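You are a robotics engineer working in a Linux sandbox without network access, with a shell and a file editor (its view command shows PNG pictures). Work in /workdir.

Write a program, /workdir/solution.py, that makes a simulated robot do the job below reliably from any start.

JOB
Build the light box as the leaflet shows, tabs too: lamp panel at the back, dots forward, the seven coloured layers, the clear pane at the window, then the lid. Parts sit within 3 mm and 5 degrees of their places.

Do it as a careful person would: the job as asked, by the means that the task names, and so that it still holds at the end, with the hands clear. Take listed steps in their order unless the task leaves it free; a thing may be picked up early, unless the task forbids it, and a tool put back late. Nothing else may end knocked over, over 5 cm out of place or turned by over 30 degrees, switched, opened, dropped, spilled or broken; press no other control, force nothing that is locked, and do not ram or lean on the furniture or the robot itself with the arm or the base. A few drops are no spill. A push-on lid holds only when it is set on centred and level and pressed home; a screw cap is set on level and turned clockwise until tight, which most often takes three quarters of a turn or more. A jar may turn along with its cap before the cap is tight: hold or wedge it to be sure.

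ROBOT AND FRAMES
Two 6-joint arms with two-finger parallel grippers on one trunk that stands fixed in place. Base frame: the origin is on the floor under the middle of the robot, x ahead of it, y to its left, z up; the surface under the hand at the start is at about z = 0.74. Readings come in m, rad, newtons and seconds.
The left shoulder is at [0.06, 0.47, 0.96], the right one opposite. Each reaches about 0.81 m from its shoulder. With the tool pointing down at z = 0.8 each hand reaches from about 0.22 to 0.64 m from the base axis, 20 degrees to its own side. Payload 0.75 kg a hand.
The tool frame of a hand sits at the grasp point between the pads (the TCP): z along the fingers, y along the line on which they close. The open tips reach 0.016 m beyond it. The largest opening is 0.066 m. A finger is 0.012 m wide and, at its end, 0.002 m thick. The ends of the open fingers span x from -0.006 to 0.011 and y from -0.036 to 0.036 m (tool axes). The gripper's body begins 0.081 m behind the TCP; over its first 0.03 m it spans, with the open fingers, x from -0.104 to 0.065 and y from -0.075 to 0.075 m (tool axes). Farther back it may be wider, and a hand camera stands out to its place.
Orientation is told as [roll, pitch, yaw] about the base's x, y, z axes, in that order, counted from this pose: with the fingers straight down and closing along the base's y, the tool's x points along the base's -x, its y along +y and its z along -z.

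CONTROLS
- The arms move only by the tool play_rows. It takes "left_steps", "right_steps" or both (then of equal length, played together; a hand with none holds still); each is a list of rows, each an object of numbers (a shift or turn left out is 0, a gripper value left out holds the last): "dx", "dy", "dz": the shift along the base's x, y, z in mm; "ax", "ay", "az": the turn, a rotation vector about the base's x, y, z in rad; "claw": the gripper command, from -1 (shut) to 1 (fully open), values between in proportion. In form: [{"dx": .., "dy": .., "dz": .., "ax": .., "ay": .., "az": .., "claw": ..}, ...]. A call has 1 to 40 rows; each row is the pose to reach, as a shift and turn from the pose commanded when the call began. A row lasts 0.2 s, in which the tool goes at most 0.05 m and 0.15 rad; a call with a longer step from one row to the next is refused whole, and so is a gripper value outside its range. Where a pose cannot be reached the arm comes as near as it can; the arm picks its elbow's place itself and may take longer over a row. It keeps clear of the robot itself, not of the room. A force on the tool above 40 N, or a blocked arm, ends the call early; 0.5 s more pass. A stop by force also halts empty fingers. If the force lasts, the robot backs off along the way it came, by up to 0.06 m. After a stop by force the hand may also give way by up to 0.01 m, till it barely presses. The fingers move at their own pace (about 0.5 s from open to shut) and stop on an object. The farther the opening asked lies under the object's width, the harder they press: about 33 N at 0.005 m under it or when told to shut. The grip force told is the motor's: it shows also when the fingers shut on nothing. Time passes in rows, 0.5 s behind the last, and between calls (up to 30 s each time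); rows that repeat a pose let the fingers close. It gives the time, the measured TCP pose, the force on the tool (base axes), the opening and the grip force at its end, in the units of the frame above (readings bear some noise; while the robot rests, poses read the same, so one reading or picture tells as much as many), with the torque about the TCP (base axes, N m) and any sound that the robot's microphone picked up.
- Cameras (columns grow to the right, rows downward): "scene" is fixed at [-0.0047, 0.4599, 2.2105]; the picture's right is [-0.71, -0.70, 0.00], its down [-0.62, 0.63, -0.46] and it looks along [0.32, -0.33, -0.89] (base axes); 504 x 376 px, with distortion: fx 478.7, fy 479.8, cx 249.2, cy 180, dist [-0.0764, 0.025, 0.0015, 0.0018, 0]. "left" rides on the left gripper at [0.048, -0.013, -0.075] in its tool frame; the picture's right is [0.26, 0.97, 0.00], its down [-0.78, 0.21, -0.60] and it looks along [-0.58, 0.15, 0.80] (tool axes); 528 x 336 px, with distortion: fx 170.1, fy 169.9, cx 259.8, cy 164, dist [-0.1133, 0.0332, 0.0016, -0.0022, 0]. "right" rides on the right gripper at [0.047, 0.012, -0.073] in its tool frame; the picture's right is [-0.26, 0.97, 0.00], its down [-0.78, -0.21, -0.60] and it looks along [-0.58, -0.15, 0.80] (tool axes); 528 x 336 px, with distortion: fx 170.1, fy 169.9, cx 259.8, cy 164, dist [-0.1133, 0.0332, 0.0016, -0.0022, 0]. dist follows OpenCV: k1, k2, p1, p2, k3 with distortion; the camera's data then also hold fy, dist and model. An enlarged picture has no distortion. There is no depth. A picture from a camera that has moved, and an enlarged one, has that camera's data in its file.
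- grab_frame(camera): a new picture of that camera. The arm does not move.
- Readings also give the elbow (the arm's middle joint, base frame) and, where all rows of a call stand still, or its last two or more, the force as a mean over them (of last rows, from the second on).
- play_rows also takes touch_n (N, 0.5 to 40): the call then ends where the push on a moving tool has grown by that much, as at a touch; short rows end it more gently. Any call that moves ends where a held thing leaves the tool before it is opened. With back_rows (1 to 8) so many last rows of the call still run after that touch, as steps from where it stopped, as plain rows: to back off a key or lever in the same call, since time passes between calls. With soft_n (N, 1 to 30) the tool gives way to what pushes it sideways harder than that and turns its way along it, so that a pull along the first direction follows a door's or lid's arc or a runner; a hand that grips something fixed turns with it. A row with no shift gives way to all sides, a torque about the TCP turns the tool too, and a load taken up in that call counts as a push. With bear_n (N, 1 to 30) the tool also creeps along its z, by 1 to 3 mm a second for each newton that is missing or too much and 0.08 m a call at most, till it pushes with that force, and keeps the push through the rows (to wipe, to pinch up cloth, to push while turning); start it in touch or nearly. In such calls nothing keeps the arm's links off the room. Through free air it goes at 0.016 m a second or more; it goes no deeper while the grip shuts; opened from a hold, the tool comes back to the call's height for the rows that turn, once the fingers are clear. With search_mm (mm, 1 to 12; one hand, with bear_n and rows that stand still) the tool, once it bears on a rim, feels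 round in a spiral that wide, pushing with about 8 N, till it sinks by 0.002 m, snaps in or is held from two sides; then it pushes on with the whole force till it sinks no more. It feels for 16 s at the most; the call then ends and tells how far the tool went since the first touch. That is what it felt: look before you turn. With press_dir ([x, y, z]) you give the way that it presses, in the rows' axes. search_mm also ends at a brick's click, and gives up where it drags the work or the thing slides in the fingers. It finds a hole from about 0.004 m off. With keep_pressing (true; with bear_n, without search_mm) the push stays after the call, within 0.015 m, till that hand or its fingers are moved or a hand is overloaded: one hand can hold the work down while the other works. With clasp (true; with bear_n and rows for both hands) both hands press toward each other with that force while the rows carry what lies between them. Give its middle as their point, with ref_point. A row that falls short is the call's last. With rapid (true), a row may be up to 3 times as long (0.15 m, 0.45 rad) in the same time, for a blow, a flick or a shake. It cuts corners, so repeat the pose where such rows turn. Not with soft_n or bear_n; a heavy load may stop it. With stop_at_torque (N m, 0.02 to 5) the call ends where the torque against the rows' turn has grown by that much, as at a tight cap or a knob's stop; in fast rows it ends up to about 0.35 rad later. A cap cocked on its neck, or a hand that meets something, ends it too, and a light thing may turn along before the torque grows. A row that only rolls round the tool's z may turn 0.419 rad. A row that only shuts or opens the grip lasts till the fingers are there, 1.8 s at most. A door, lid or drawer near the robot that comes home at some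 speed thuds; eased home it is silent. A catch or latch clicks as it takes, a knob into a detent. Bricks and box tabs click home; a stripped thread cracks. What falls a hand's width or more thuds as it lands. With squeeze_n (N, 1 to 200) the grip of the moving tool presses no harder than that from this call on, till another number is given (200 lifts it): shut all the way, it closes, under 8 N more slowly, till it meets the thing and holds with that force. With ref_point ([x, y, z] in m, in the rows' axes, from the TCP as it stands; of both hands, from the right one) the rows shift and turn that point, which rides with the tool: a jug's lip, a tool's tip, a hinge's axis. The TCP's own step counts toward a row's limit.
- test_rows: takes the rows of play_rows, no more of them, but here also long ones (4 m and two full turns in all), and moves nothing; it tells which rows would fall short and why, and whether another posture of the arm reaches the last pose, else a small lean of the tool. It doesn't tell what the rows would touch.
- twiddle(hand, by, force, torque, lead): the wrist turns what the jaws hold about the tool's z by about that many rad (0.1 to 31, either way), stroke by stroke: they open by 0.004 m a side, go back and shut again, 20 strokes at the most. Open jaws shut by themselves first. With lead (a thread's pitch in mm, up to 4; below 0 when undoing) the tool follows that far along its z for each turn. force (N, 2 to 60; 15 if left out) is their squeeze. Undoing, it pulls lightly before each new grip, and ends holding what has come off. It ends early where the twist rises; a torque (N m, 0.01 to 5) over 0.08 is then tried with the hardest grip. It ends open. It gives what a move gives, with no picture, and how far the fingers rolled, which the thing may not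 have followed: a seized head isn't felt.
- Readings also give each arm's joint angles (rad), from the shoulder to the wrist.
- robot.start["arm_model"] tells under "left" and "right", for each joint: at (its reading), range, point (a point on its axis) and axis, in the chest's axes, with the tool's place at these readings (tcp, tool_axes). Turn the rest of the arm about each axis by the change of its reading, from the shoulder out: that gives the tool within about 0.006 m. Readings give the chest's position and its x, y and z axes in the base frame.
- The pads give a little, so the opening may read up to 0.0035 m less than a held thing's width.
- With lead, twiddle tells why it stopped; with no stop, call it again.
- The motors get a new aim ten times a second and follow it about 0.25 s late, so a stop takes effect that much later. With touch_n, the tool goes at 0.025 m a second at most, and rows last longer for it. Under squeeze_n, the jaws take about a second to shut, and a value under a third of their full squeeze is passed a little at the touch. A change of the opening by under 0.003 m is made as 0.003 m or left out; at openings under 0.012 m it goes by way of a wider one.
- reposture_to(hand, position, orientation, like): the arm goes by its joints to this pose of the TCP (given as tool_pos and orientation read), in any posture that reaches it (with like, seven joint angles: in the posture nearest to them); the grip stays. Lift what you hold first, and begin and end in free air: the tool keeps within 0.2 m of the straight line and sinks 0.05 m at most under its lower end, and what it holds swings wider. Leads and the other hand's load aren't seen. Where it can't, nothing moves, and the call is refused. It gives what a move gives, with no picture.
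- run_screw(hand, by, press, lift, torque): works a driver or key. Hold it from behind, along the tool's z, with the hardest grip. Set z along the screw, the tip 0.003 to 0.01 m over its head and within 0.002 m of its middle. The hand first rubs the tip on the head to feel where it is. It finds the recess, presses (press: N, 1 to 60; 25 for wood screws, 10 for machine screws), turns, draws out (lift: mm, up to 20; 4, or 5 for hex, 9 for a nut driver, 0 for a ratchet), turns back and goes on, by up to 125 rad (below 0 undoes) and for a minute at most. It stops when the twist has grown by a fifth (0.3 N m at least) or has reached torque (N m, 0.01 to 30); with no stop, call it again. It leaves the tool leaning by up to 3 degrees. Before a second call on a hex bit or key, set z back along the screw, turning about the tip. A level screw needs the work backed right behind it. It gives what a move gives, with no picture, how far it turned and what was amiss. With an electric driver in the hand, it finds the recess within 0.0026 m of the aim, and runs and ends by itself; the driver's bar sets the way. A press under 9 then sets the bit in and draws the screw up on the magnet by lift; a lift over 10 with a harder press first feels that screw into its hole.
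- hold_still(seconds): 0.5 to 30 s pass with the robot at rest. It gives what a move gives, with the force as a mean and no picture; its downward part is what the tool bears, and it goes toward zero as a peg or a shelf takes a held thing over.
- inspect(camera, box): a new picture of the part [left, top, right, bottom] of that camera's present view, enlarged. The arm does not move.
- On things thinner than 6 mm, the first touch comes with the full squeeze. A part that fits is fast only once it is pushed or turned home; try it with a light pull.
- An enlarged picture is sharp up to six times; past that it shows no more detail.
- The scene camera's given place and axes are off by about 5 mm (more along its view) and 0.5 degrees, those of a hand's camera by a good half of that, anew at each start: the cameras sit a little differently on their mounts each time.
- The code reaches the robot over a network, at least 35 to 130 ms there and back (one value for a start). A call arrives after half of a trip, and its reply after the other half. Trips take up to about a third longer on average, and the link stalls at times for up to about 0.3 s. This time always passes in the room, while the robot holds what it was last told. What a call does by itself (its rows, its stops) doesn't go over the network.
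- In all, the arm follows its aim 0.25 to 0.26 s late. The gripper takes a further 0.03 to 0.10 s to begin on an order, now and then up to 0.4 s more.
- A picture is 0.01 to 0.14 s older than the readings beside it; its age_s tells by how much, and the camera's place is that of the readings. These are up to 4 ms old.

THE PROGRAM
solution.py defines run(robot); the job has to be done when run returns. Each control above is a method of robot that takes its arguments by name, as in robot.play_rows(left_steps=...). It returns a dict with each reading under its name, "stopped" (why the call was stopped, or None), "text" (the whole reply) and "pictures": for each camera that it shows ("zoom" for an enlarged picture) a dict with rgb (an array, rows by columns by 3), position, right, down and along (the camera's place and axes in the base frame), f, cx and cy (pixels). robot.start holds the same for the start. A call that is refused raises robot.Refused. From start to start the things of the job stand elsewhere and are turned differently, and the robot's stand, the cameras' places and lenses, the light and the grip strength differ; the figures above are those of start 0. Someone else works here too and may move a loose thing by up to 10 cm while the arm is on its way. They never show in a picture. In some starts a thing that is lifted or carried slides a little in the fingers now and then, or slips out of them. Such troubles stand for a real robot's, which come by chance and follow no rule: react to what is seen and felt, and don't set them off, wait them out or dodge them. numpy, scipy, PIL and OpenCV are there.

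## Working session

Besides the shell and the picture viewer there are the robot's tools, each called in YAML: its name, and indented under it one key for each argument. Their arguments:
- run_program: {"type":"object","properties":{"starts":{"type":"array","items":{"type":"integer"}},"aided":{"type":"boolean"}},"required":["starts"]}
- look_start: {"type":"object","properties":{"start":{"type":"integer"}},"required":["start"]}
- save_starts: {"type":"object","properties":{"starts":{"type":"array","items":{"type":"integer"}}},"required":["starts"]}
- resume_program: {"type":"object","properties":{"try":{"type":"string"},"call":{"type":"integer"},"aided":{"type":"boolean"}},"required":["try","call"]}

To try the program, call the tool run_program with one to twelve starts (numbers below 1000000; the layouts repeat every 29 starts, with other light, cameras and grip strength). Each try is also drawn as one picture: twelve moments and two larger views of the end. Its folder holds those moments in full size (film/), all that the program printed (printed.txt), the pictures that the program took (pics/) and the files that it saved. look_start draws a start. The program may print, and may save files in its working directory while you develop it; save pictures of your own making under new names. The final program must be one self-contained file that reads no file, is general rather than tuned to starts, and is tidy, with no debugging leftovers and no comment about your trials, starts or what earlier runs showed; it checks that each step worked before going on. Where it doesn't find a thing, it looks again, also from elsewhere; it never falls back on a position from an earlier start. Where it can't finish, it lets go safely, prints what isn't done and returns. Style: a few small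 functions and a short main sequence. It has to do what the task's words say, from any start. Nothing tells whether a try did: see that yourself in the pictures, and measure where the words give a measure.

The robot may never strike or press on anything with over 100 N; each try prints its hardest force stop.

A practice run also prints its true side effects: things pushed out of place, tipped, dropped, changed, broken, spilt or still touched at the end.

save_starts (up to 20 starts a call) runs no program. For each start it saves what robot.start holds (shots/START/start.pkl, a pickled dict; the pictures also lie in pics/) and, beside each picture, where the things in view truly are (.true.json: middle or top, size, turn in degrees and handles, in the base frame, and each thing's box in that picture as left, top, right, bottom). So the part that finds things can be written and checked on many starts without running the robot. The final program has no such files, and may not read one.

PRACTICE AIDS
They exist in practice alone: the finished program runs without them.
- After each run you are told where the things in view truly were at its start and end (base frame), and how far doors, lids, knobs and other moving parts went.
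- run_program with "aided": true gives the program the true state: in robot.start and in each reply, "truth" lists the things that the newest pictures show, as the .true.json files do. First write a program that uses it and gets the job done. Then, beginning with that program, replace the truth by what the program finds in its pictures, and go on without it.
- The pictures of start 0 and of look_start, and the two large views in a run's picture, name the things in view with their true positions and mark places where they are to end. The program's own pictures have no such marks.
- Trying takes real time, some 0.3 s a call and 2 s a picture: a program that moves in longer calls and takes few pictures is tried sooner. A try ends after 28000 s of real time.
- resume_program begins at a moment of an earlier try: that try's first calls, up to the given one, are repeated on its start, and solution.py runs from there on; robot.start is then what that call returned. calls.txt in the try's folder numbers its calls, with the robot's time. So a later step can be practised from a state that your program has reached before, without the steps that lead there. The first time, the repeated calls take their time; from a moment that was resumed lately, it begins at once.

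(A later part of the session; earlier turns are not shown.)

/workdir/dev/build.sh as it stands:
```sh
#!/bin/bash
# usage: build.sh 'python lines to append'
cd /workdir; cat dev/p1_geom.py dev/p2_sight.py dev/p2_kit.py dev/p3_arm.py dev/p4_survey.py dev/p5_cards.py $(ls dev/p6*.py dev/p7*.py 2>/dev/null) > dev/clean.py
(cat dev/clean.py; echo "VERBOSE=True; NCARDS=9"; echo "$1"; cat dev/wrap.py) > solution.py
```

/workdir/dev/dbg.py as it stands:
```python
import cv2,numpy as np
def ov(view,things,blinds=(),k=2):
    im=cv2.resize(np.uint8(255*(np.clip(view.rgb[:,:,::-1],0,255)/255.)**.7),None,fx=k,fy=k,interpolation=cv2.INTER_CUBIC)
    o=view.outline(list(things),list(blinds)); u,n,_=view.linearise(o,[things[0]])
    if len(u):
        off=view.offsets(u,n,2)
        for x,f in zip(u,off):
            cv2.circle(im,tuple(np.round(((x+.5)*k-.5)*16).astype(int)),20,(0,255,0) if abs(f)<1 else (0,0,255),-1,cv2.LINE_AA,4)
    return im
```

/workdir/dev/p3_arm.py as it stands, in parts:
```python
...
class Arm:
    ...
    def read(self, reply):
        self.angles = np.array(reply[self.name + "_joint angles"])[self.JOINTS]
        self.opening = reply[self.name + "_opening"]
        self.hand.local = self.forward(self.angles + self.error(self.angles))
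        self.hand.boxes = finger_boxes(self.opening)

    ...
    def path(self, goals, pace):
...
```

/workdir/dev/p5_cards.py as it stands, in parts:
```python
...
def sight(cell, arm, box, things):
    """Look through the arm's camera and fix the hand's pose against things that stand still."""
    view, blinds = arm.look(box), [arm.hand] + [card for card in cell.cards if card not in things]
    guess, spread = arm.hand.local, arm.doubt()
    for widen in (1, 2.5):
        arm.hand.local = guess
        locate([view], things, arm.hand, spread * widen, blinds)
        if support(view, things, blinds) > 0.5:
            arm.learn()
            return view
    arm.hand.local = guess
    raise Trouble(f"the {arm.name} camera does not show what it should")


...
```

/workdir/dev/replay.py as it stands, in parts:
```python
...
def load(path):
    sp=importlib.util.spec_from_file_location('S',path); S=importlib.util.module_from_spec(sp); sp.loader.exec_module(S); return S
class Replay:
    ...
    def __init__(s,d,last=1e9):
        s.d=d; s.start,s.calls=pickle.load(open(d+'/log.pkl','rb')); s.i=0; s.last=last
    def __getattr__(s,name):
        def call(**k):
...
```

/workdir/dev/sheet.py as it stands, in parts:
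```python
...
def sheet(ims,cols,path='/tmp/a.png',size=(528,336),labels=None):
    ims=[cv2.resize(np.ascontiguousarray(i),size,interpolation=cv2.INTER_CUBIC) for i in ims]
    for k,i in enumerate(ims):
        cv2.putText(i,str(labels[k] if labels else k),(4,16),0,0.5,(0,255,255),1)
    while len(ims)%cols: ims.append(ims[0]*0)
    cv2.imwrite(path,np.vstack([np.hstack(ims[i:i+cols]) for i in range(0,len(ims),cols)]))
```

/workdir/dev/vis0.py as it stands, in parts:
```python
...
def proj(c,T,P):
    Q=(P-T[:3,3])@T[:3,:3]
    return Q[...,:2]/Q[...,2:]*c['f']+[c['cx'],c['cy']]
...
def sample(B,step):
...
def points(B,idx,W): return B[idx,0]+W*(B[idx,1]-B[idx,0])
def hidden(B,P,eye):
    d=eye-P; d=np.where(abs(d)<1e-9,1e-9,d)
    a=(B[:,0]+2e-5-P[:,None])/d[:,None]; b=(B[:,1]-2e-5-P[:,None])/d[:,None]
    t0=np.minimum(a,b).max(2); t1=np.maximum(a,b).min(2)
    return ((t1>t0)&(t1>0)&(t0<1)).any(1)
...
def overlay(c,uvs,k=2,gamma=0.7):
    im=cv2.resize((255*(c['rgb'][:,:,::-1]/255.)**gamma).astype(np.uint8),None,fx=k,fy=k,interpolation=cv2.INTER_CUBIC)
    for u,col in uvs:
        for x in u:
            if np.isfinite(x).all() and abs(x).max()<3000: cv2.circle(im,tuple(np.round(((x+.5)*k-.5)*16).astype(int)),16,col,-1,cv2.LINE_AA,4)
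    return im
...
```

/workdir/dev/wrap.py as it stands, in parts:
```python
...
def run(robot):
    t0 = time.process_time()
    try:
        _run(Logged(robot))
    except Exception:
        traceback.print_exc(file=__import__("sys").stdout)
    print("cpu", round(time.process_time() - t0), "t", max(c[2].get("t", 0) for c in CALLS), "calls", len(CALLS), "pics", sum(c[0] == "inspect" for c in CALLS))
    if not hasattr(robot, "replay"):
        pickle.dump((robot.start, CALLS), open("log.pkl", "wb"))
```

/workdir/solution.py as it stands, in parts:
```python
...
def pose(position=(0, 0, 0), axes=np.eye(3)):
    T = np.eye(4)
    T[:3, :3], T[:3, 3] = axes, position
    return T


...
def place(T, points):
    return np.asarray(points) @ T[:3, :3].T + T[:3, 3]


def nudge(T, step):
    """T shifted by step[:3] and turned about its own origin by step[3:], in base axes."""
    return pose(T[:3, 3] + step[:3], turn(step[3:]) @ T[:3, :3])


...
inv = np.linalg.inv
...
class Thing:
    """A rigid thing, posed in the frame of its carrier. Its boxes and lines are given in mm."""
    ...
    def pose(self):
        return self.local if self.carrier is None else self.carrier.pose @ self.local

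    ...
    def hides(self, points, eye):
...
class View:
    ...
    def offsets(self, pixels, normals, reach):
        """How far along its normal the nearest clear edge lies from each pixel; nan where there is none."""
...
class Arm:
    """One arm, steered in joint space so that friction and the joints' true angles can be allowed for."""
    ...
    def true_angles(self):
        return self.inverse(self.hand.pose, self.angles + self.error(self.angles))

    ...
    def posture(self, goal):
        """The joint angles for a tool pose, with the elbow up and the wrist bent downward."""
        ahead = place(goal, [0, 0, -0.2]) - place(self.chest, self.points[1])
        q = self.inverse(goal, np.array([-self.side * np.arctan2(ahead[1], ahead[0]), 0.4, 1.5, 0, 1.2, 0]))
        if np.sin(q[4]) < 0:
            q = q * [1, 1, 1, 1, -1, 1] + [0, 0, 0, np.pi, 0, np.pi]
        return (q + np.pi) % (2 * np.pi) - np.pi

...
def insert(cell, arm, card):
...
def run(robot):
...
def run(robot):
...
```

View /tmp/a.png

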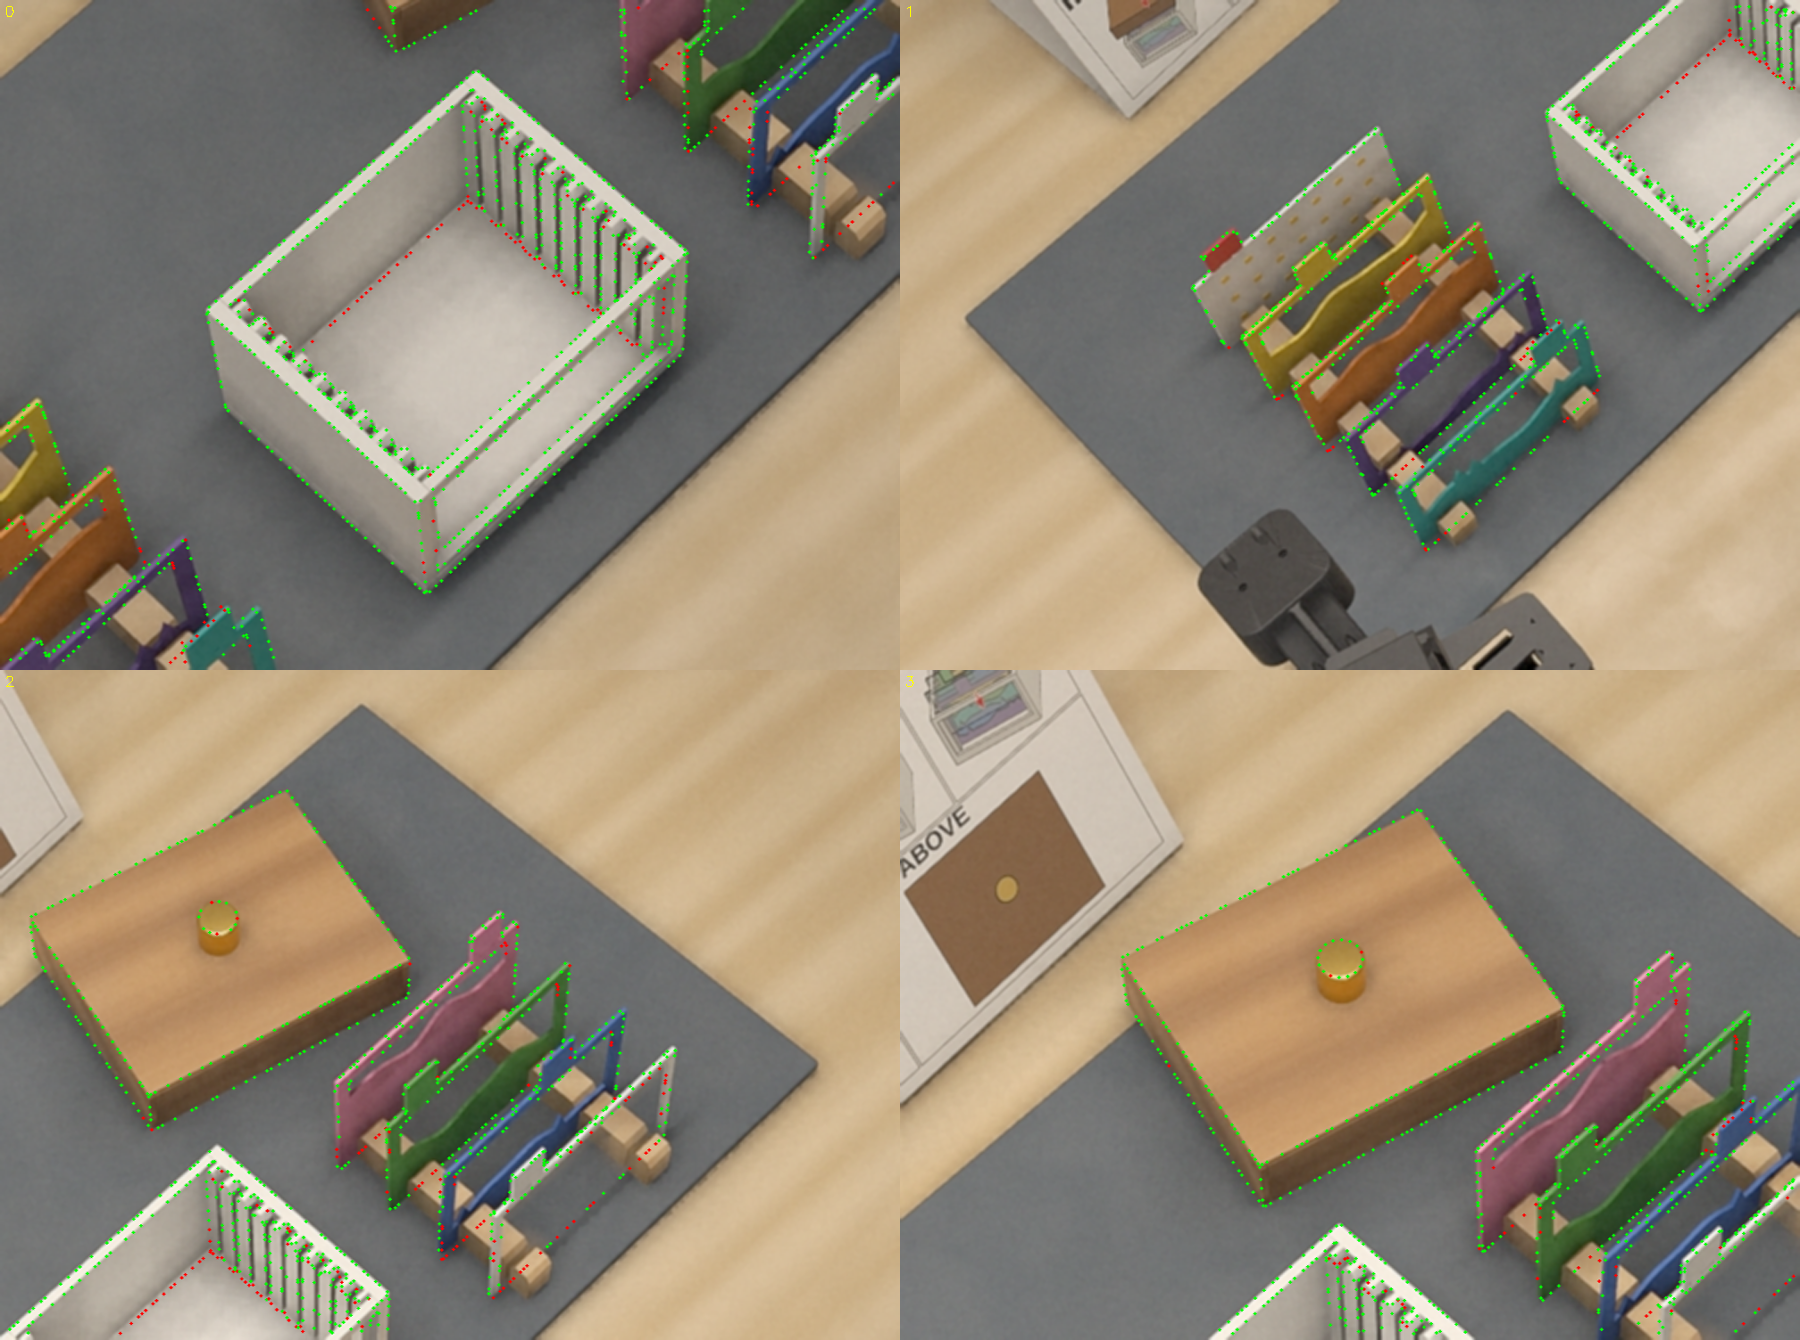

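```bash
cd /workdir; sed -i 's/if not hasattr(robot, "replay"):/if type(robot).__name__ != "Replay":/' dev/wrap.py; sed -i 's/if support(view, things, blinds) > 0.5:/if support(view, things, blinds) > 0.3:/' dev/p5_cards.py; dev/build.sh 'NCARDS=2; VERBOSE=False'
```

```text
(no output)
```

run_program:
  starts: [0]
  aided: true

```text
start 0: the program ran to its end; ended at 99 s after 79 calls; force stops 0; side effects: none; picture: runs/011_start0/film.png
truly, at the start (base frame, m): clear pane middle [0.432, -0.175, 0.801], turned -90.0 degrees; purple landscape layer middle [0.492, 0.235, 0.801], turned -90.0 degrees; blue landscape layer middle [0.465, -0.175, 0.801], turned -90.0 degrees; teal landscape layer middle [0.452, 0.235, 0.801], turned -90.0 degrees; green landscape layer middle [0.502, -0.175, 0.801], turned -90.0 degrees; yellow landscape layer middle [0.572, 0.235, 0.801], turned -90.0 degrees; orange landscape layer middle [0.532, 0.235, 0.801], turned -90.0 degrees; pink landscape layer middle [0.537, -0.175, 0.801], turned -90.0 degrees; white lamp panel middle [0.612, 0.235, 0.801], turned -90.0 degrees; wooden light box lid middle [0.66, -0.15, 0.776], turned 75.0 degrees; white light box frame middle [0.495, 0.03, 0.794], turned -90.0 degrees; slate project board middle [0.565, 0.03, 0.755], turned -90.0 degrees; teal box right lid wing middle [0.5, 1.006, 0.741], turned to 0.0 degrees (shut 90.0, open 0.0); teal box lid flap middle [0.6, 0.914, 0.741], turned to 0.0 degrees (shut 90.0, open 0.0)
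truly, at the end (base frame, m): clear pane middle [0.432, -0.175, 0.801], turned -90.0 degrees; purple landscape layer middle [0.492, 0.235, 0.801], turned -90.0 degrees; blue landscape layer middle [0.465, -0.175, 0.801], turned -90.0 degrees; teal landscape layer middle [0.45, 0.235, 0.801], turned -90.0 degrees; green landscape layer middle [0.5, -0.175, 0.801], turned -90.0 degrees; yellow landscape layer middle [0.57, 0.235, 0.801], turned -90.0 degrees; orange landscape layer middle [0.53, 0.235, 0.801], turned -90.0 degrees; pink landscape layer middle [0.528, 0.03, 0.809], turned -90.0 degrees; white lamp panel middle [0.539, 0.031, 0.809], turned -90.0 degrees; wooden light box lid middle [0.66, -0.15, 0.776], turned 75.0 degrees; white light box frame middle [0.495, 0.03, 0.794], turned -90.0 degrees; slate project board middle [0.565, 0.03, 0.755], turned -90.0 degrees; light box leaflet middle [0.869, 0.044, 0.873], turned -86.0 degrees
truly, parts that move: teal box right lid wing turns from 90 (shut) to 0 (open) degrees: 0 at the start, 0 to 0 on the way, 0 at the end; teal box lid flap turns from 90 (shut) to 0 (open) degrees: 0 at the start, 0 to 0 on the way, 0 at the end
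[16] grip miss [-0.7  4.2  0.5 -3.6  5.2  2.8]
[24] card lamp panel [ -1.5  -3.  133.7   5.8   2.5   2.6] [  5.4   1.   -4.3 -11.9  21.7  -6.3] [0.93, 1.0]
[27] card lamp panel [  2.1   3.3 113.5   1.7   6.2  11.9] [  5.6   1.   -3.9 -12.2  22.5  -6.7] [0.9, 0.98]
[30] card lamp panel [-2.   0.8 93.2 -0.7  3.4 -4.1] [  5.6   1.   -3.9 -12.3  21.7  -6.8] [0.88, 0.95]
[33] card lamp panel [  3.2   0.  101.7   1.7  -5.4   3.3] [  5.5   1.   -4.  -12.3  23.7  -6. ] [0.89, 0.95]
[36] card lamp panel [-0.1  0.8 95.8 -2.2  2.2  1.2] [  5.4   1.   -4.1 -11.8  20.4  -6.6] [0.88, 0.98]
[39] card lamp panel [ 0.6  0.4 74.4 -4.8 -1.1 -0.8] [  5.6   0.9  -4.3 -12.1  18.4  -6.6] [0.92, 0.9]
[42] card lamp panel [-0.8 -0.3 25.9 -2.3  3.2 -2.3] [  6.4   0.8  -4.5 -10.7  23.1  -6.6] [0.16, 0.97]
[46] seated [-0.   0.1  4.7 -1.2  0.1 -0.1] 1.0
[52] grip miss [-0.5  2.7 -2.4 -0.4  8.9  5.9]
[60] card pink layer [ -4.4   4.3 129.4  13.6  -8.5   8.1] [ 3.9  0.2  1.4 -0.2 -2.2 -8.9] [0.7, 1.0]
[63] card pink layer [  1.2  -2.1 112.3  -2.9  -4.6   1.7] [ 3.8  0.1  0.9  1.9 -2.6 -9.3] [0.84, 0.96]
[66] card pink layer [-0.9 -1.3 97.  -1.1  6.2  5.4] [  2.2   0.3   2.   -3.6   3.5 -10.6] [0.84, 0.97]
[69] card pink layer [  0.5   0.   95.5  -4.    2.5 -10.2] [ 2.2  0.1  1.9 -2.4  7.  -7.4] [0.9, 0.97]
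[72] card pink layer [-0.1  0.1 74.1  0.9  1.  -1.5] [  2.    0.6   2.1  -7.9   9.1 -12. ] [0.94, 0.95]
[75] card pink layer [ 1.1 -0.2 24.2 -2.7 -9.  -6.2] [  3.2  -1.2   3.6   2.4  15.  -15.4] [0.08, 0.99]
[79] seated [ 0.1  0.1  4.3  1.2  0.1 -0.2] 0.8
cpu 20 t 99.1 calls 79 pics 44
```

```bash
cd /workdir; cat > dev/truth.py <<'E'
import sys,glob,pickle
d=glob.glob(f'/workdir/runs/{sys.argv[1]}*')[0]
st,C=pickle.load(open(d+'/log.pkl','rb')); last={}
for i,r in enumerate([st]+[c[2] for c in C]):
    out=[]
    for t in r.get('truth') or []:
        if 'centre' not in t or 'tilt' not in t: continue
        v=(t['centre'],t['yaw'],t['tilt']); n=t['name'].split(); n=n[-1] if n[-1] in('lid','frame','pane','board') else n[1] if n[1]=='lamp' else n[0]
        if n in last and last[n]!=v and (len(sys.argv)<3 or n in sys.argv[2:]): out.append(f"{n} {[round(1000*x) for x in v[0]]} {v[1]} {v[2]}")
        last[n]=v
    if out: print(i,'; '.join(out))
E
python dev/truth.py 011; python dev/replay.py 011 12 14 16 23 24 35 36 41 42 && echo ok
```

```text
17 teal [450, 235, 801] -90.0 1; green [501, -175, 801] -90.0 1; yellow [569, 235, 801] -90.0 0; orange [529, 235, 801] -90.0 0; pink [535, -175, 801] -90.0 0; lamp [612, 235, 801] -90.0 3
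18 teal [450, 235, 801] -90.0 0; green [500, -175, 801] -90.0 0; yellow [570, 235, 801] -90.0 0; orange [530, 235, 801] -90.0 0; lamp [612, 236, 829] -90.0 2
19 lamp [610, 239, 938] -89.0 2
20 lamp [611, 239, 940] -89.0 1
22 lamp [538, 27, 935] -90.0 0
25 lamp [541, 33, 915] -89.0 0
26 lamp [541, 34, 915] -89.0 0
28 lamp [537, 31, 895] -90.0 0
29 lamp [537, 31, 894] -90.0 0
30 lamp [537, 31, 895] -90.0 0
31 lamp [542, 30, 903] -90.0 0
34 lamp [539, 31, 897] -90.0 0
37 lamp [540, 31, 876] -90.0 0
40 lamp [538, 30, 828] -90.0 0
43 lamp [539, 30, 809] -90.0 1
44 lamp [539, 31, 809] -90.0 0
54 pink [535, -174, 831] -90.0 1
55 pink [535, -172, 939] -89.0 1
56 pink [535, -172, 941] -89.0 1
58 pink [524, 34, 930] -89.0 1
61 pink [530, 29, 913] -90.0 0
64 pink [528, 29, 898] -90.0 1
67 pink [529, 31, 897] -90.0 0
70 pink [528, 31, 875] -90.0 0
73 purple [492, 235, 801] -90.0 3; pink [528, 30, 827] -90.0 1
76 pink [528, 30, 809] -90.0 0
Traceback (most recent call last):
  File "/workdir/solution.py", line 751, in run
    _run(Logged(robot))
    ~~~~^^^^^^^^^^^^^^^
  File "/workdir/solution.py", line 702, in run
    calibrate(arm)
    ~~~~~~~~~^^^^^
  File "/workdir/solution.py", line 545, in calibrate
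    view, given = arm.look([150, 80, 390, 230]), arm.camera.local
                  ~~~~~~~~^^^^^^^^^^^^^^^^^^^^^
  File "/workdir/solution.py", line 362, in look
    return View(self.robot.inspect(camera=self.name, box=box)["pictures"]["zoom"], self.camera)
                ~~~~~~~~~~~~~~~~~~^^^^^^^^^^^^^^^^^^^^^^^^^^^
  File "/workdir/solution.py", line 730, in call
    r = getattr(s.r, name)(**k)
  File "/workdir/dev/replay.py", line 18, in call
    r=dict(r); r['pictures']={c:dict(p,rgb=cv2.imread(f'{s.d}/pics/{s.i+1:03d}_{c}.png')[:,:,::-1]) for c,p in r['pictures'].items()}
                                           ~~~~~~~~~~~~~~~~~~~~~~~~~~~~~~~~~~~~~~~~~~~~~^^^^^^^^^^
TypeError: 'NoneType' object is not subscriptable
cpu 0 t 2.6 calls 1 pics 0
ok[ WARN:0@0.515] global loadsave.cpp:275 findDecoder imread_('/workdir/runs/011_start0/pics/003_zoom.png'): can't open/read file: check file path/integrity
```

View /tmp/a.png

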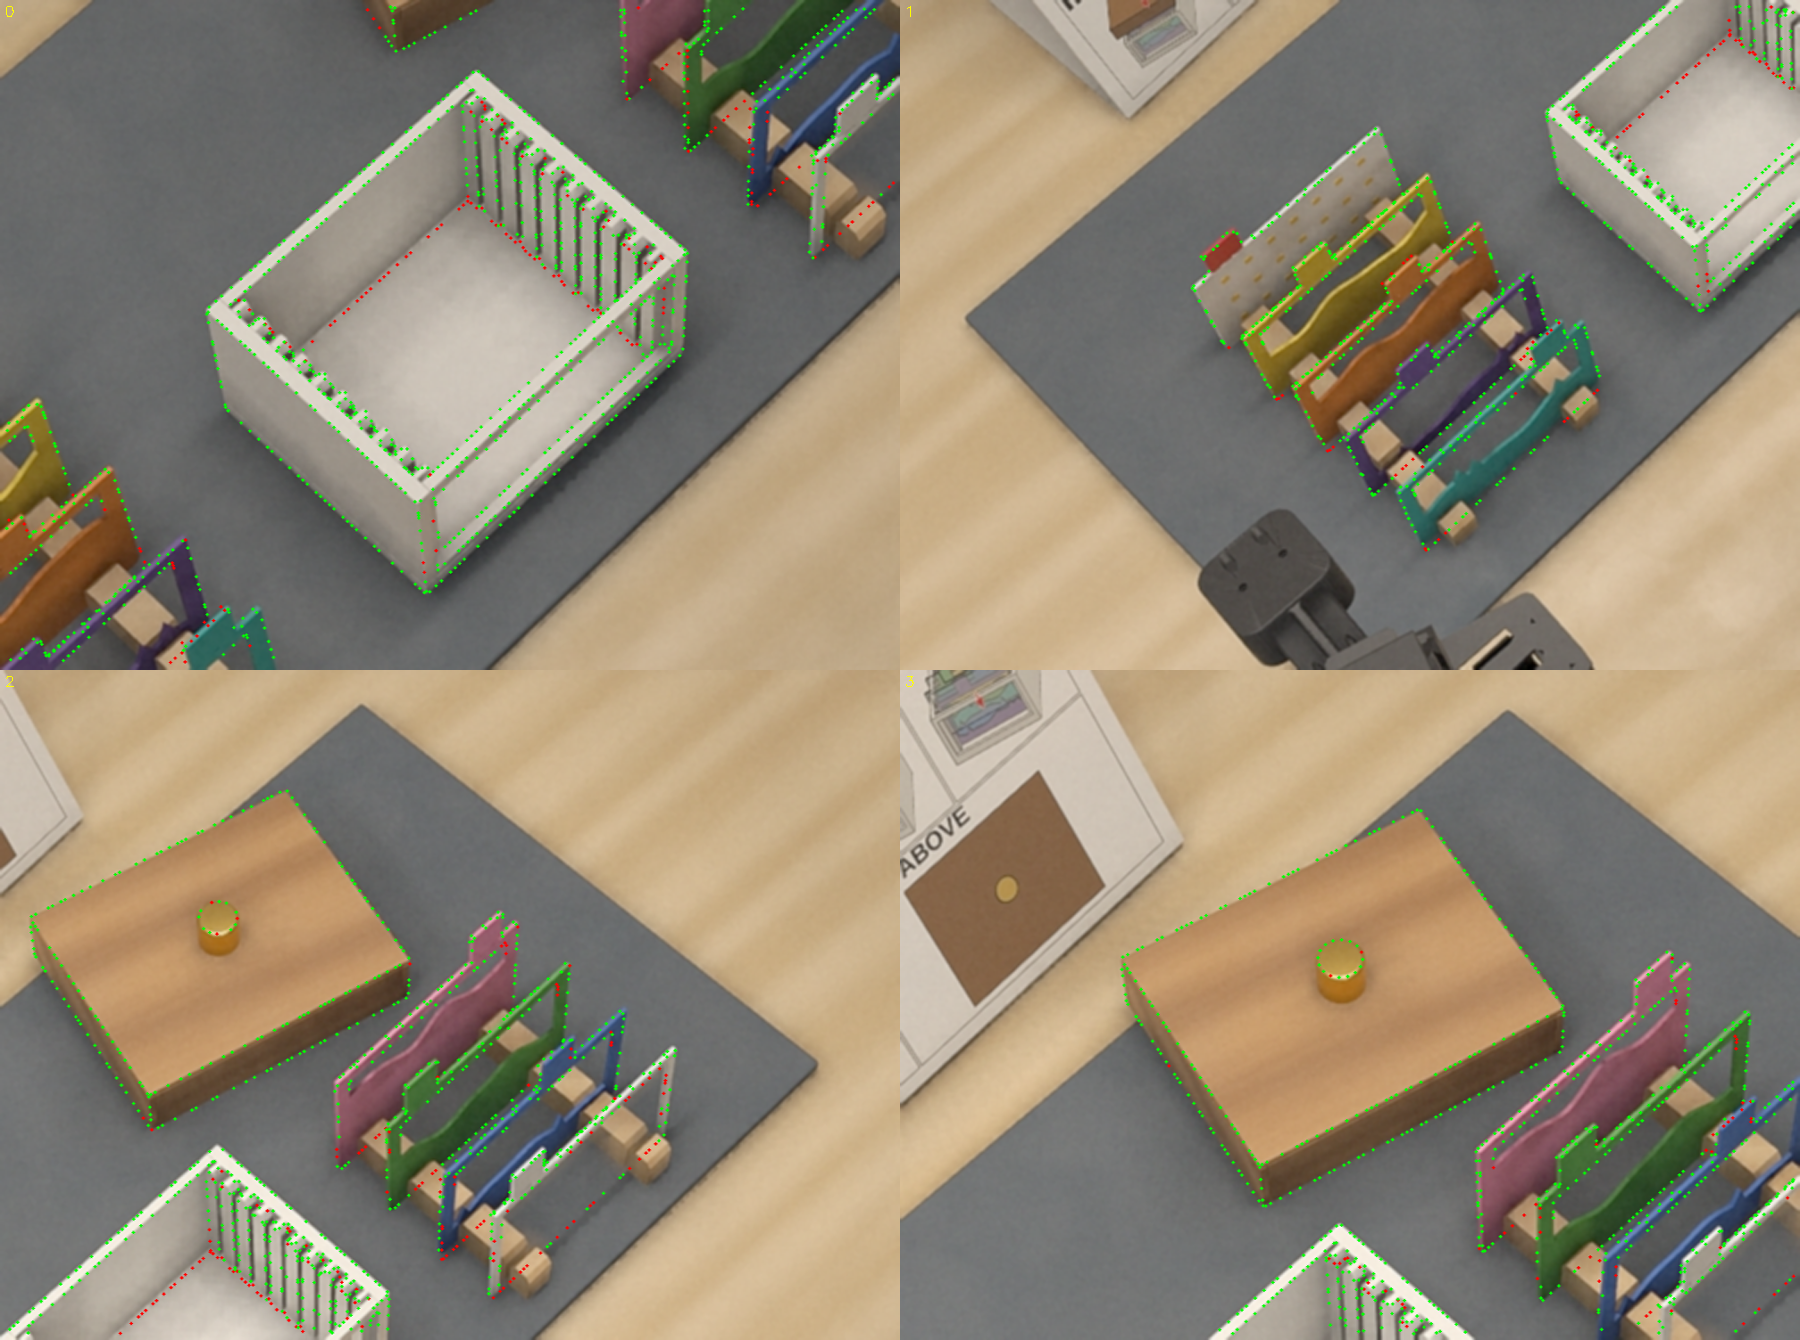

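```bash
cd /workdir; rm -f /tmp/a.png; ls runs/011_start0/pics | grep png | head -12 | tr '\n' ' '; python - <<'E'
s=open('dev/replay.py').read()
s=s.replace("s.i=0; s.last=last","s.i=0; s.last=last\n        s.files=sorted((f for f in glob.glob(d+'/pics/*.png') if '/000_' not in f),key=lambda f:int(os.path.basename(f).split('_')[0]))")
s=s.replace("cv2.imread(f'{s.d}/pics/{s.i+1:03d}_{c}.png')","cv2.imread(s.files.pop(0))")
open('dev/replay.py','w').write(s)
E
python dev/replay.py 011 12 14 16 23 24 35 36 41 42; ls /tmp/a.png
```

```text
000_left.png 000_right.png 000_scene.png 002_zoom.png 005_zoom.png 006_zoom.png 007_zoom.png 008_zoom.png 009_zoom.png 010_zoom.png 011_zoom.png 014_zoom.png /tmp/a.png
```

View /tmp/a.png

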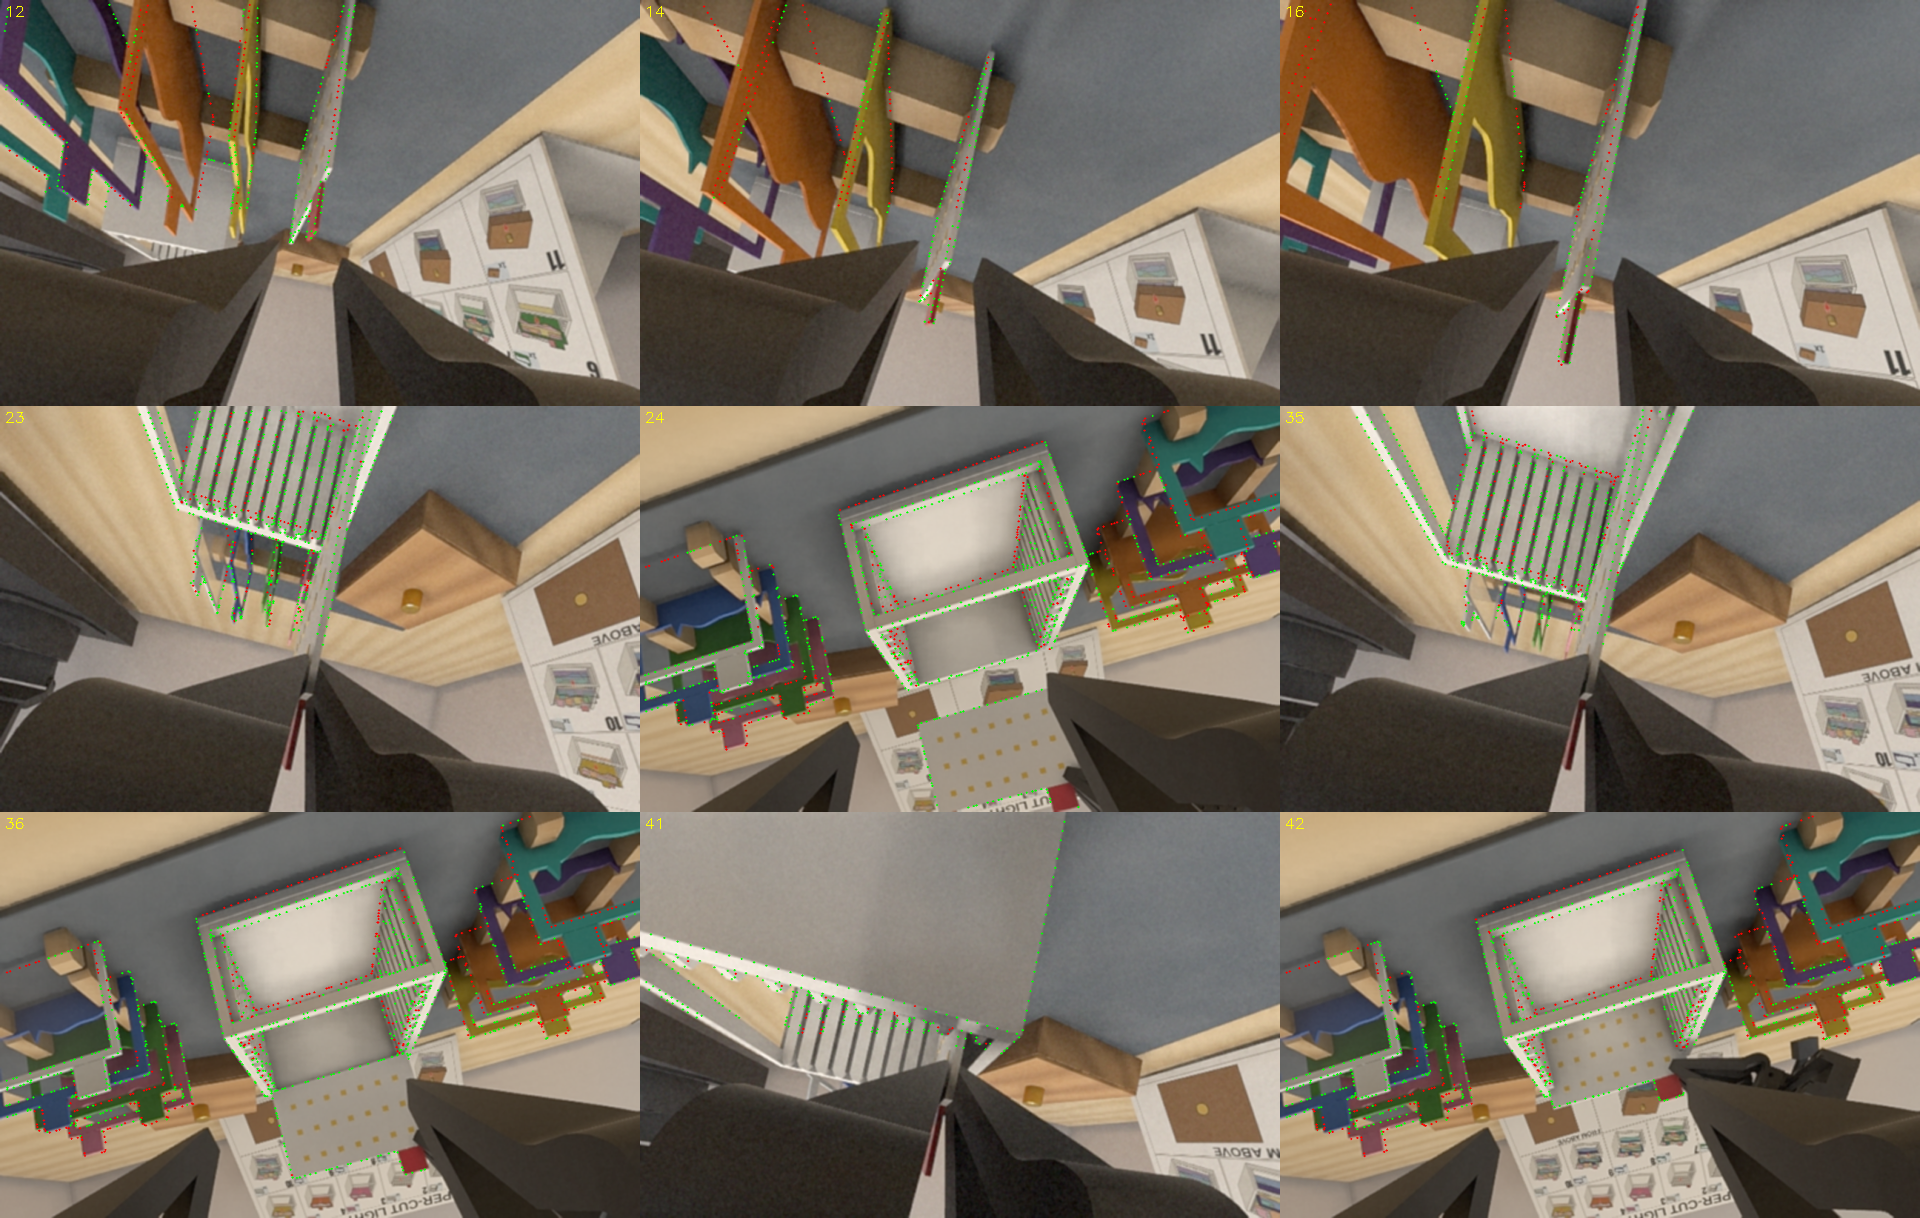

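```bash
cd /workdir; cat > dev/dims.py <<'E'
import sys,glob; sys.path.insert(0,'/workdir/dev')
import numpy as np, vis0 as V0
from replay import *
from scipy.optimize import least_squares
def gather(run,want):
    d=glob.glob(f'/workdir/runs/{run}*')[0]; S=load(d+'/solution.py'); S.note=lambda *a:None; S.VERBOSE=False; out={}
    def hook(views,things,mover,blinds):
        for j,v in enumerate(views):
            if not hasattr(v,'n'): v.n=len(S.CALLS)-(len(views)-1-j)
            if v.n in want: out[v.n]=(v,v.camera.pose,{t.name:(t.pose,t.boxes.copy()) for t in list(things)+list(blinds)})
    S.HOOK=hook
    try: S.run(Replay(d,max(want)+1))
    except End: pass
    return S,out
def bundle(items,model,p,free,sig=(0.003,0.02),rads=(5,4,3,2,2)):
    """items: [view, camera pose in the thing's frame, blind(points)->bool]"""
    for rad in rads:
        B=model(p); idx,W,D=V0.sample(B,0.003); obs=[]
        for v,T,blind in items:
            c=dict(f=v.f,cx=v.centre[0],cy=v.centre[1]); P=V0.points(B,idx,W); u=V0.proj(c,T,P)
            ok=(u>3).all(1)&(u<v.size-4).all(1)&(((P-T[:3,3])@T[:3,2])>0.01); ok[ok]=~V0.hidden(B,P[ok],T[:3,3]); ok[ok]=~blind(P[ok]); k=np.flatnonzero(ok)
            t=V0.proj(c,T,P[k]+D[k]*1e-3)-u[k]; n=np.c_[-t[:,1],t[:,0]]/np.linalg.norm(t,axis=1)[:,None]
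            off=v.offsets(u[k],n,rad); g=np.isfinite(off); obs.append((c,k[g],n[g],(u[k]+n*off[:,None])[g]))
        def f(x):
            q=dict(p); q.update(zip(free,x)); P=V0.points(model(q),idx,W); d=x[len(free):].reshape(-1,6)
            return np.concatenate([((V0.proj(c,V0.nudge(it[1],e*np.repeat(sig,3)),P[k])-m)*n).sum(1) for (c,k,n,m),it,e in zip(obs,items,d)]+[d.ravel()*.3,(x[:len(free)]-[p[k] for k in free])*.1])
        s=least_squares(f,np.r_[[p[k] for k in free],np.zeros(6*len(items))],loss='cauchy',f_scale=.2*rad,max_nfev=12)
        p.update(zip(free,s.x))
        for it,e in zip(items,s.x[len(free):].reshape(-1,6)): it[1]=V0.nudge(it[1],e*np.repeat(sig,3))
    print(np.median(abs(s.fun)).round(2),{k:round(float(x),2) for k,x in p.items()}); return p
def item(S,entry,M,skip):
    v,T,th=entry; bl=[]
    for k,(P,b) in th.items():
        if k not in skip: t=S.Thing(k,local=P); t.boxes=b; bl.append(t)
    return [v,S.inv(M)@T,lambda P:np.any([t.hides(S.place(M,P),T[:3,3]) for t in bl]+[np.zeros(len(P),bool)],0)]
def show(items,B,cols=3):
    idx,W,D=V0.sample(B,0.003); P=V0.points(B,idx,W); ims=[]
    for v,T,blind in items:
        c=dict(f=v.f,cx=v.centre[0],cy=v.centre[1],rgb=v.rgb.clip(0,255)); ok=~V0.hidden(B,P,T[:3,3])&~blind(P)&(((P-T[:3,3])@T[:3,2])>0.01)
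        ims.append(V0.overlay(c,[(V0.proj(c,T,P[ok]),(0,0,255))]))
    sheet(ims,cols,size=(640,406))
E
cat > /tmp/t2.py <<'E'
import sys; sys.path.insert(0,'/workdir/dev')
from dims import *
S,G=gather('011',[6,7,8,12,14,21,23,35,38,41,48,50,57,59,68,71,74])
print(list(G)); F=G[23][2]['frame'][0]
sym=V0.sym
def fb(p):
    X,Y,H,yi=p['X'],p['Y'],p['H'],p['yi']
    B=sym(-X,X,yi,Y,0,H)+[[[p['xb'],-yi,0],[X,yi,H]],[[-X,-yi,p['zt']],[p['xf'],yi,H]],[[-X,-yi,0],[p['xf'],yi,p['zb']]],[[-X,-yi,0],[X,yi,p['floor']]]]
    for k in range(10):
        x=(k-4.5)*11
        B+=sym(x-p['rw'],x+p['rw'],p['yr'],yi,0,p['zr'])+sym(x-p['tw'],x+p['tw'],p['yr'],yi,H-2,H)
    return np.array(B,float)/1000
p=dict(X=57,Y=72.5,H=93,yi=65.6,xb=52,zt=84.3,xf=-52,zb=14,floor=8,rw=3.9,tw=1.5,yr=59.6,zr=88)
items=[item(S,G[k],F,['frame']) for k in (6,21,23,35,38,41,57,59,68)]
bundle(items,fb,p,[k for k in p if k not in('Y',)])
def rb(p): return np.array(sym(p['x0'],p['x1'],p['y0'],p['y1'],0,p['h']),float)/1000
q=dict(x0=-56,x1=126,y0=37,y1=53,h=22)
it2=[item(S,G[k],F@S.pose([0,.205,0]),[]) for k in (7,12,14,21,57)]
bundle(it2,rb,q,list(q),sig=(.0003,.001),rads=(8,6,4,3,2))
q2=dict(x0=-74,x1=51,y0=37,y1=53,h=22)
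it3=[item(S,G[k],F@S.pose([0,-.205,0]),[]) for k in (8,48,50,21,57)]
bundle(it3,rb,q2,list(q2),sig=(.0003,.001),rads=(8,6,4,3,2))
show(it2[:3]+it3[:3],rb(q))
E
python /tmp/t2.py
```

```text
[6, 7, 8, 12, 14, 21, 23, 35, 38, 41, 48, 50, 57, 59, 68, 71, 74]
0.13 {'X': 56.95, 'Y': 72.5, 'H': 92.2, 'yi': 65.65, 'xb': 52.05, 'zt': 83.62, 'xf': -52.03, 'zb': 13.02, 'floor': 7.38, 'rw': 4.01, 'tw': 1.54, 'yr': 59.61, 'zr': 88.66}
0.11 {'x0': -57.92, 'x1': 129.55, 'y0': 36.88, 'y1': 53.13, 'h': 22.13}
0.12 {'x0': -77.89, 'x1': 54.85, 'y0': 36.76, 'y1': 53.03, 'h': 22.53}
```

```bash
cd /workdir; cat > dev/joints.py <<'E'
import sys,glob; sys.path.insert(0,'/workdir/dev')
from replay import *
d=glob.glob(f'/workdir/runs/{sys.argv[1]}*')[0]; S=load(d+'/solution.py'); S.note=lambda *a:None; S.VERBOSE=False
np.set_printoptions(precision=0,suppress=True,linewidth=200,formatter={'float':lambda x:f'{x:4.0f}'})
mv=S.Arm.move; ln=S.Arm.learn
def move(a,*g,**k):
    q0=a.true_angles(); r0=a.angles; q1=a.posture(g[-1]); r=mv(a,*g,**k); a.q1=q1
    print(len(S.CALLS),a.name[0],'want',(q1-q0)*1000,'read-want',(a.angles-r0-q1+q0)*1000,'order-read',(a.order-a.angles)*1000,'slack',a.slack*1000); a.new=True
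    return r
def learn(a):
    ln(a)
    if a.new: print('        miss',(a.true_angles()-a.q1)*1000,'err',a.errors[-1][1]*1000); a.new=False
S.Arm.move=move; S.Arm.learn=learn
try: S.run(Replay(d,int(sys.argv[2])))
except End: pass
E
python dev/joints.py 011 76 | cut -c1-170
```

```text
1 l want [ 885 -816  798 -185 -249 1417] read-want [   9   -9   -5  -17   10    7] order-read [  -4   -8   14   13   -5   -3] slack [   5  -17    8   -4    5    4]
3 r want [-755 -1028  946 -187 -168 -213] read-want [  -2  -10  -14   11    9   -9] order-read [  -2   -7   23   -7  -14    5] slack [  -5  -17    8    4   -5   -4]
11 l want [-176 1606 -1358 1089  138 -2492] read-want [  -9   22   17   30  -13  -14] order-read [   5    5   -4   -8   -1    3] slack [   4   17    8    4   -5   -4]
        miss [ -25   -3   61   68  -69 -107] err [ -15  -25   44   38  -56  -93]
13 l want [  44  137 -152  -58   29   86] read-want [  -2    3   -1   -5    1    6] order-read [   7    2  -19  -11    7    5] slack [   5   17   -8   -4    5    4]
        miss [  -4   -7   13  -16   -5    6] err [ -18  -35   58   28  -61  -92]
15 l want [  40   37  -11   30  -40  -10] read-want [   4   -1   -0    3   -2   -4] order-read [   3    4  -20   -6    1    1] slack [   5   17   -8    4   -5   -4]
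        miss [   7    2   -5   -2   -6    2] err [ -14  -31   53   22  -65  -87]
18 l want [   0  -49   -9  -11   36   47] read-want [  -0    0    5   -3   -5   -3] order-read [   4  -32  -25  -13   14   10] slack [   5  -17   -8   -4    5    4]
19 l want [   0 -110 -158  -29  171  209] read-want [  -4  -10   11   -4   -5    0] order-read [   8  -21  -37  -11   18   11] slack [   5  -17   -8   -4    5    4]
20 r want [1130 1271 -989 -744 -217  901] read-want [   4   22   17  -15  -17    0] order-read [   2    5  -11    1    3    4] slack [   5   17   -8   -4   -5   -4]
        miss [ -11   -2   54   31  -63   81] err [ -16  -23   37   46  -46   81]
22 l want [ 401 -125  251   14 -399  144] read-want [   6    6  -13   -2    3   -2] order-read [   2    5  -22  -10    5   13] slack [   5   17   -8   -4   -5    4]
        miss [  10   15  -26   14    9    5] err [ -12  -23   41   42  -57  -82]
25 l want [  -8   16   39   29  -27  -60] read-want [  -6   -2    8    0   -4    6] order-read [  -1    7  -13   -2    9   -1] slack [  -5   17    8    4   -5   -4]
        miss [  -6   -2    7    1   -3    4] err [ -13  -23   40   43  -57  -85]
28 l want [   6   19   20   19  -22  -45] read-want [  -3    4    8    6   -1  -13] order-read [   1    3  -22   -8   10   12] slack [  -5   17    8    4   -5   -4]
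        miss [  -1    3   12    7   -2  -14] err [ -11  -24   43   43  -58  -85]
31 l want [   1   -3  -12   -8    2   15] read-want [  -1   -1  -11   -6    1    8] order-read [   2    4  -11   -2    9    4] slack [  -5   17    8    4   -5   -4]
        miss [  -1    1  -14   -5    3   10] err [ -11  -22   40   44  -56  -83]
34 l want [   0   -1   15    9   -3  -12] read-want [  -0    3    4    3   -2   -4] order-read [   3    2  -15   -5   11    8] slack [  -5   17    8    4   -5   -4]
        miss [  -1    1    5    1   -3   -4] err [ -11  -23   41   42  -57  -83]
37 l want [  -0   32   29   28  -34  -57] read-want [   0   -6   -2   -3    5    5] order-read [   4    7  -13   -2    6    3] slack [  -4   17    8    4   -5   -4]
        miss [   0   -2   -8   -4    5    6] err [ -11  -20   34   41  -57  -82]
40 l want [   3   72   32   50  -59  -97] read-want [  -1   -2    6    5   -3   -8] order-read [  13   10  -20   -7    9   11] slack [   5   17    8    4   -5   -4]
        miss [  -1    2    1   10    2   -7] err [ -11  -16   29   45  -52  -81]
44 l want [ -41  -79   48  -22   48    9] read-want [ -10   -0   -4    2    3   -1] order-read [   3  -25  -18  -15   15   18] slack [  -5  -17    8   -4    5    4]
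45 l want [ -42 -118  -25  -65  113  109] read-want [   0    8  -21   -1   11    8] order-read [   3  -30  -19  -12    8   11] slack [  -5  -17   -8   -4    5    4]
47 r want [-1162  110   10 1846  226 -3551] read-want [  -7   12  -21   -2   38   25] order-read [   4   -7   27   10  -35  -21] slack [  -1   17    8    4   -5   -4]
        miss [ -14   41 -101  -28   88   51] err [ -21    9  -45   18   -0  108]
49 r want [  32   85   49   61 -148 -128] read-want [   4    4   -5   -8    5    8] order-read [   4  -11   32   19  -41  -29] slack [   5   17    8    4   -5   -4]
        miss [   9    3    5  -11   -5   11] err [ -17    8  -35   15  -11  111]
51 r want [  32   37  -13   38  -41  -19] read-want [   0   -7    4    5   -6   -6] order-read [   4   -4   10   14  -34  -23] slack [   5   17   -8    4   -5   -4]
        miss [  -6   -8    7    1   -1  -11] err [ -23    7  -32   11   -6  106]
54 r want [  -0  -57   -7  -27   35   61] read-want [   2   -1    2   -2    1    0] order-read [   1  -37   10    7  -26  -16] slack [   4  -17   -8   -4    5    4]
55 r want [  -0 -154 -116  -83  158  234] read-want [   0    4    3    4   -2   -2] order-read [   2  -42   13    1  -28  -13] slack [   5  -17   -8   -4    5    4]
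56 l want [ 881 -333  510 -1911 -178 3217] read-want [   9    3  -12  -16   16    2] order-read [   3  -33   10    4  -18    9] slack [   5  -17    8   -4   -5    4]
        miss [  20   26  -53  -23   49   22] err [  -0    1   -2   36  -23  -64]
58 r want [ 383  240 -403  -78 -200  396] read-want [  -1   13  -25    7    8    4] order-read [   2  -21   33   -5  -42  -17] slack [   5   17   -8   -4   -5    4]
        miss [   9   -8   20   15  -17  -12] err [ -12  -13    2   25  -27   92]
61 r want [  -6   23   -5   -6   -5   -2] read-want [  -3    2    7    0   -2   -7] order-read [   5  -22   43    3  -40  -18] slack [   5   17    8    4   -5   -4]
        miss [  -2    4    1   -1   -0   -9] err [ -11  -11   -3   23  -25   91]
64 r want [   3   14   25   19  -26  -28] read-want [  -1   -4    6   -1   -2   -4] order-read [   6  -19   37    5  -39  -14] slack [   5   17    8    4   -5   -4]
        miss [  -7   -7   21   13   -3  -18] err [ -17  -14   12   38  -26   77]
67 r want [   3   -5    7   -0  -12   -0] read-want [   2    0    9    2   -9    0] order-read [   4  -19   27    2  -29  -14] slack [   5   17    8    4   -5   -4]
        miss [   1   -1   10    2  -12   -1] err [ -18  -16   13   39  -28   75]
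70 r want [   0   28   34   31  -38  -57] read-want [  -0   -7    1   -4    3    3] order-read [   5  -12   25    4  -33  -15] slack [   5   17    8    4   -5   -4]
        miss [  -2   -7    6    8    2   -7] err [ -21  -16   18   50  -30   65]
73 r want [   0   68   36   60  -61 -106] read-want [   2   -3    4   -7   -2    7] order-read [   3   -8   21   10  -30  -21] slack [   5   17    8    4   -5   -4]
        miss [  -1   -4   10    7   -3   -9] err [ -24  -16   24   65  -31   49]
```

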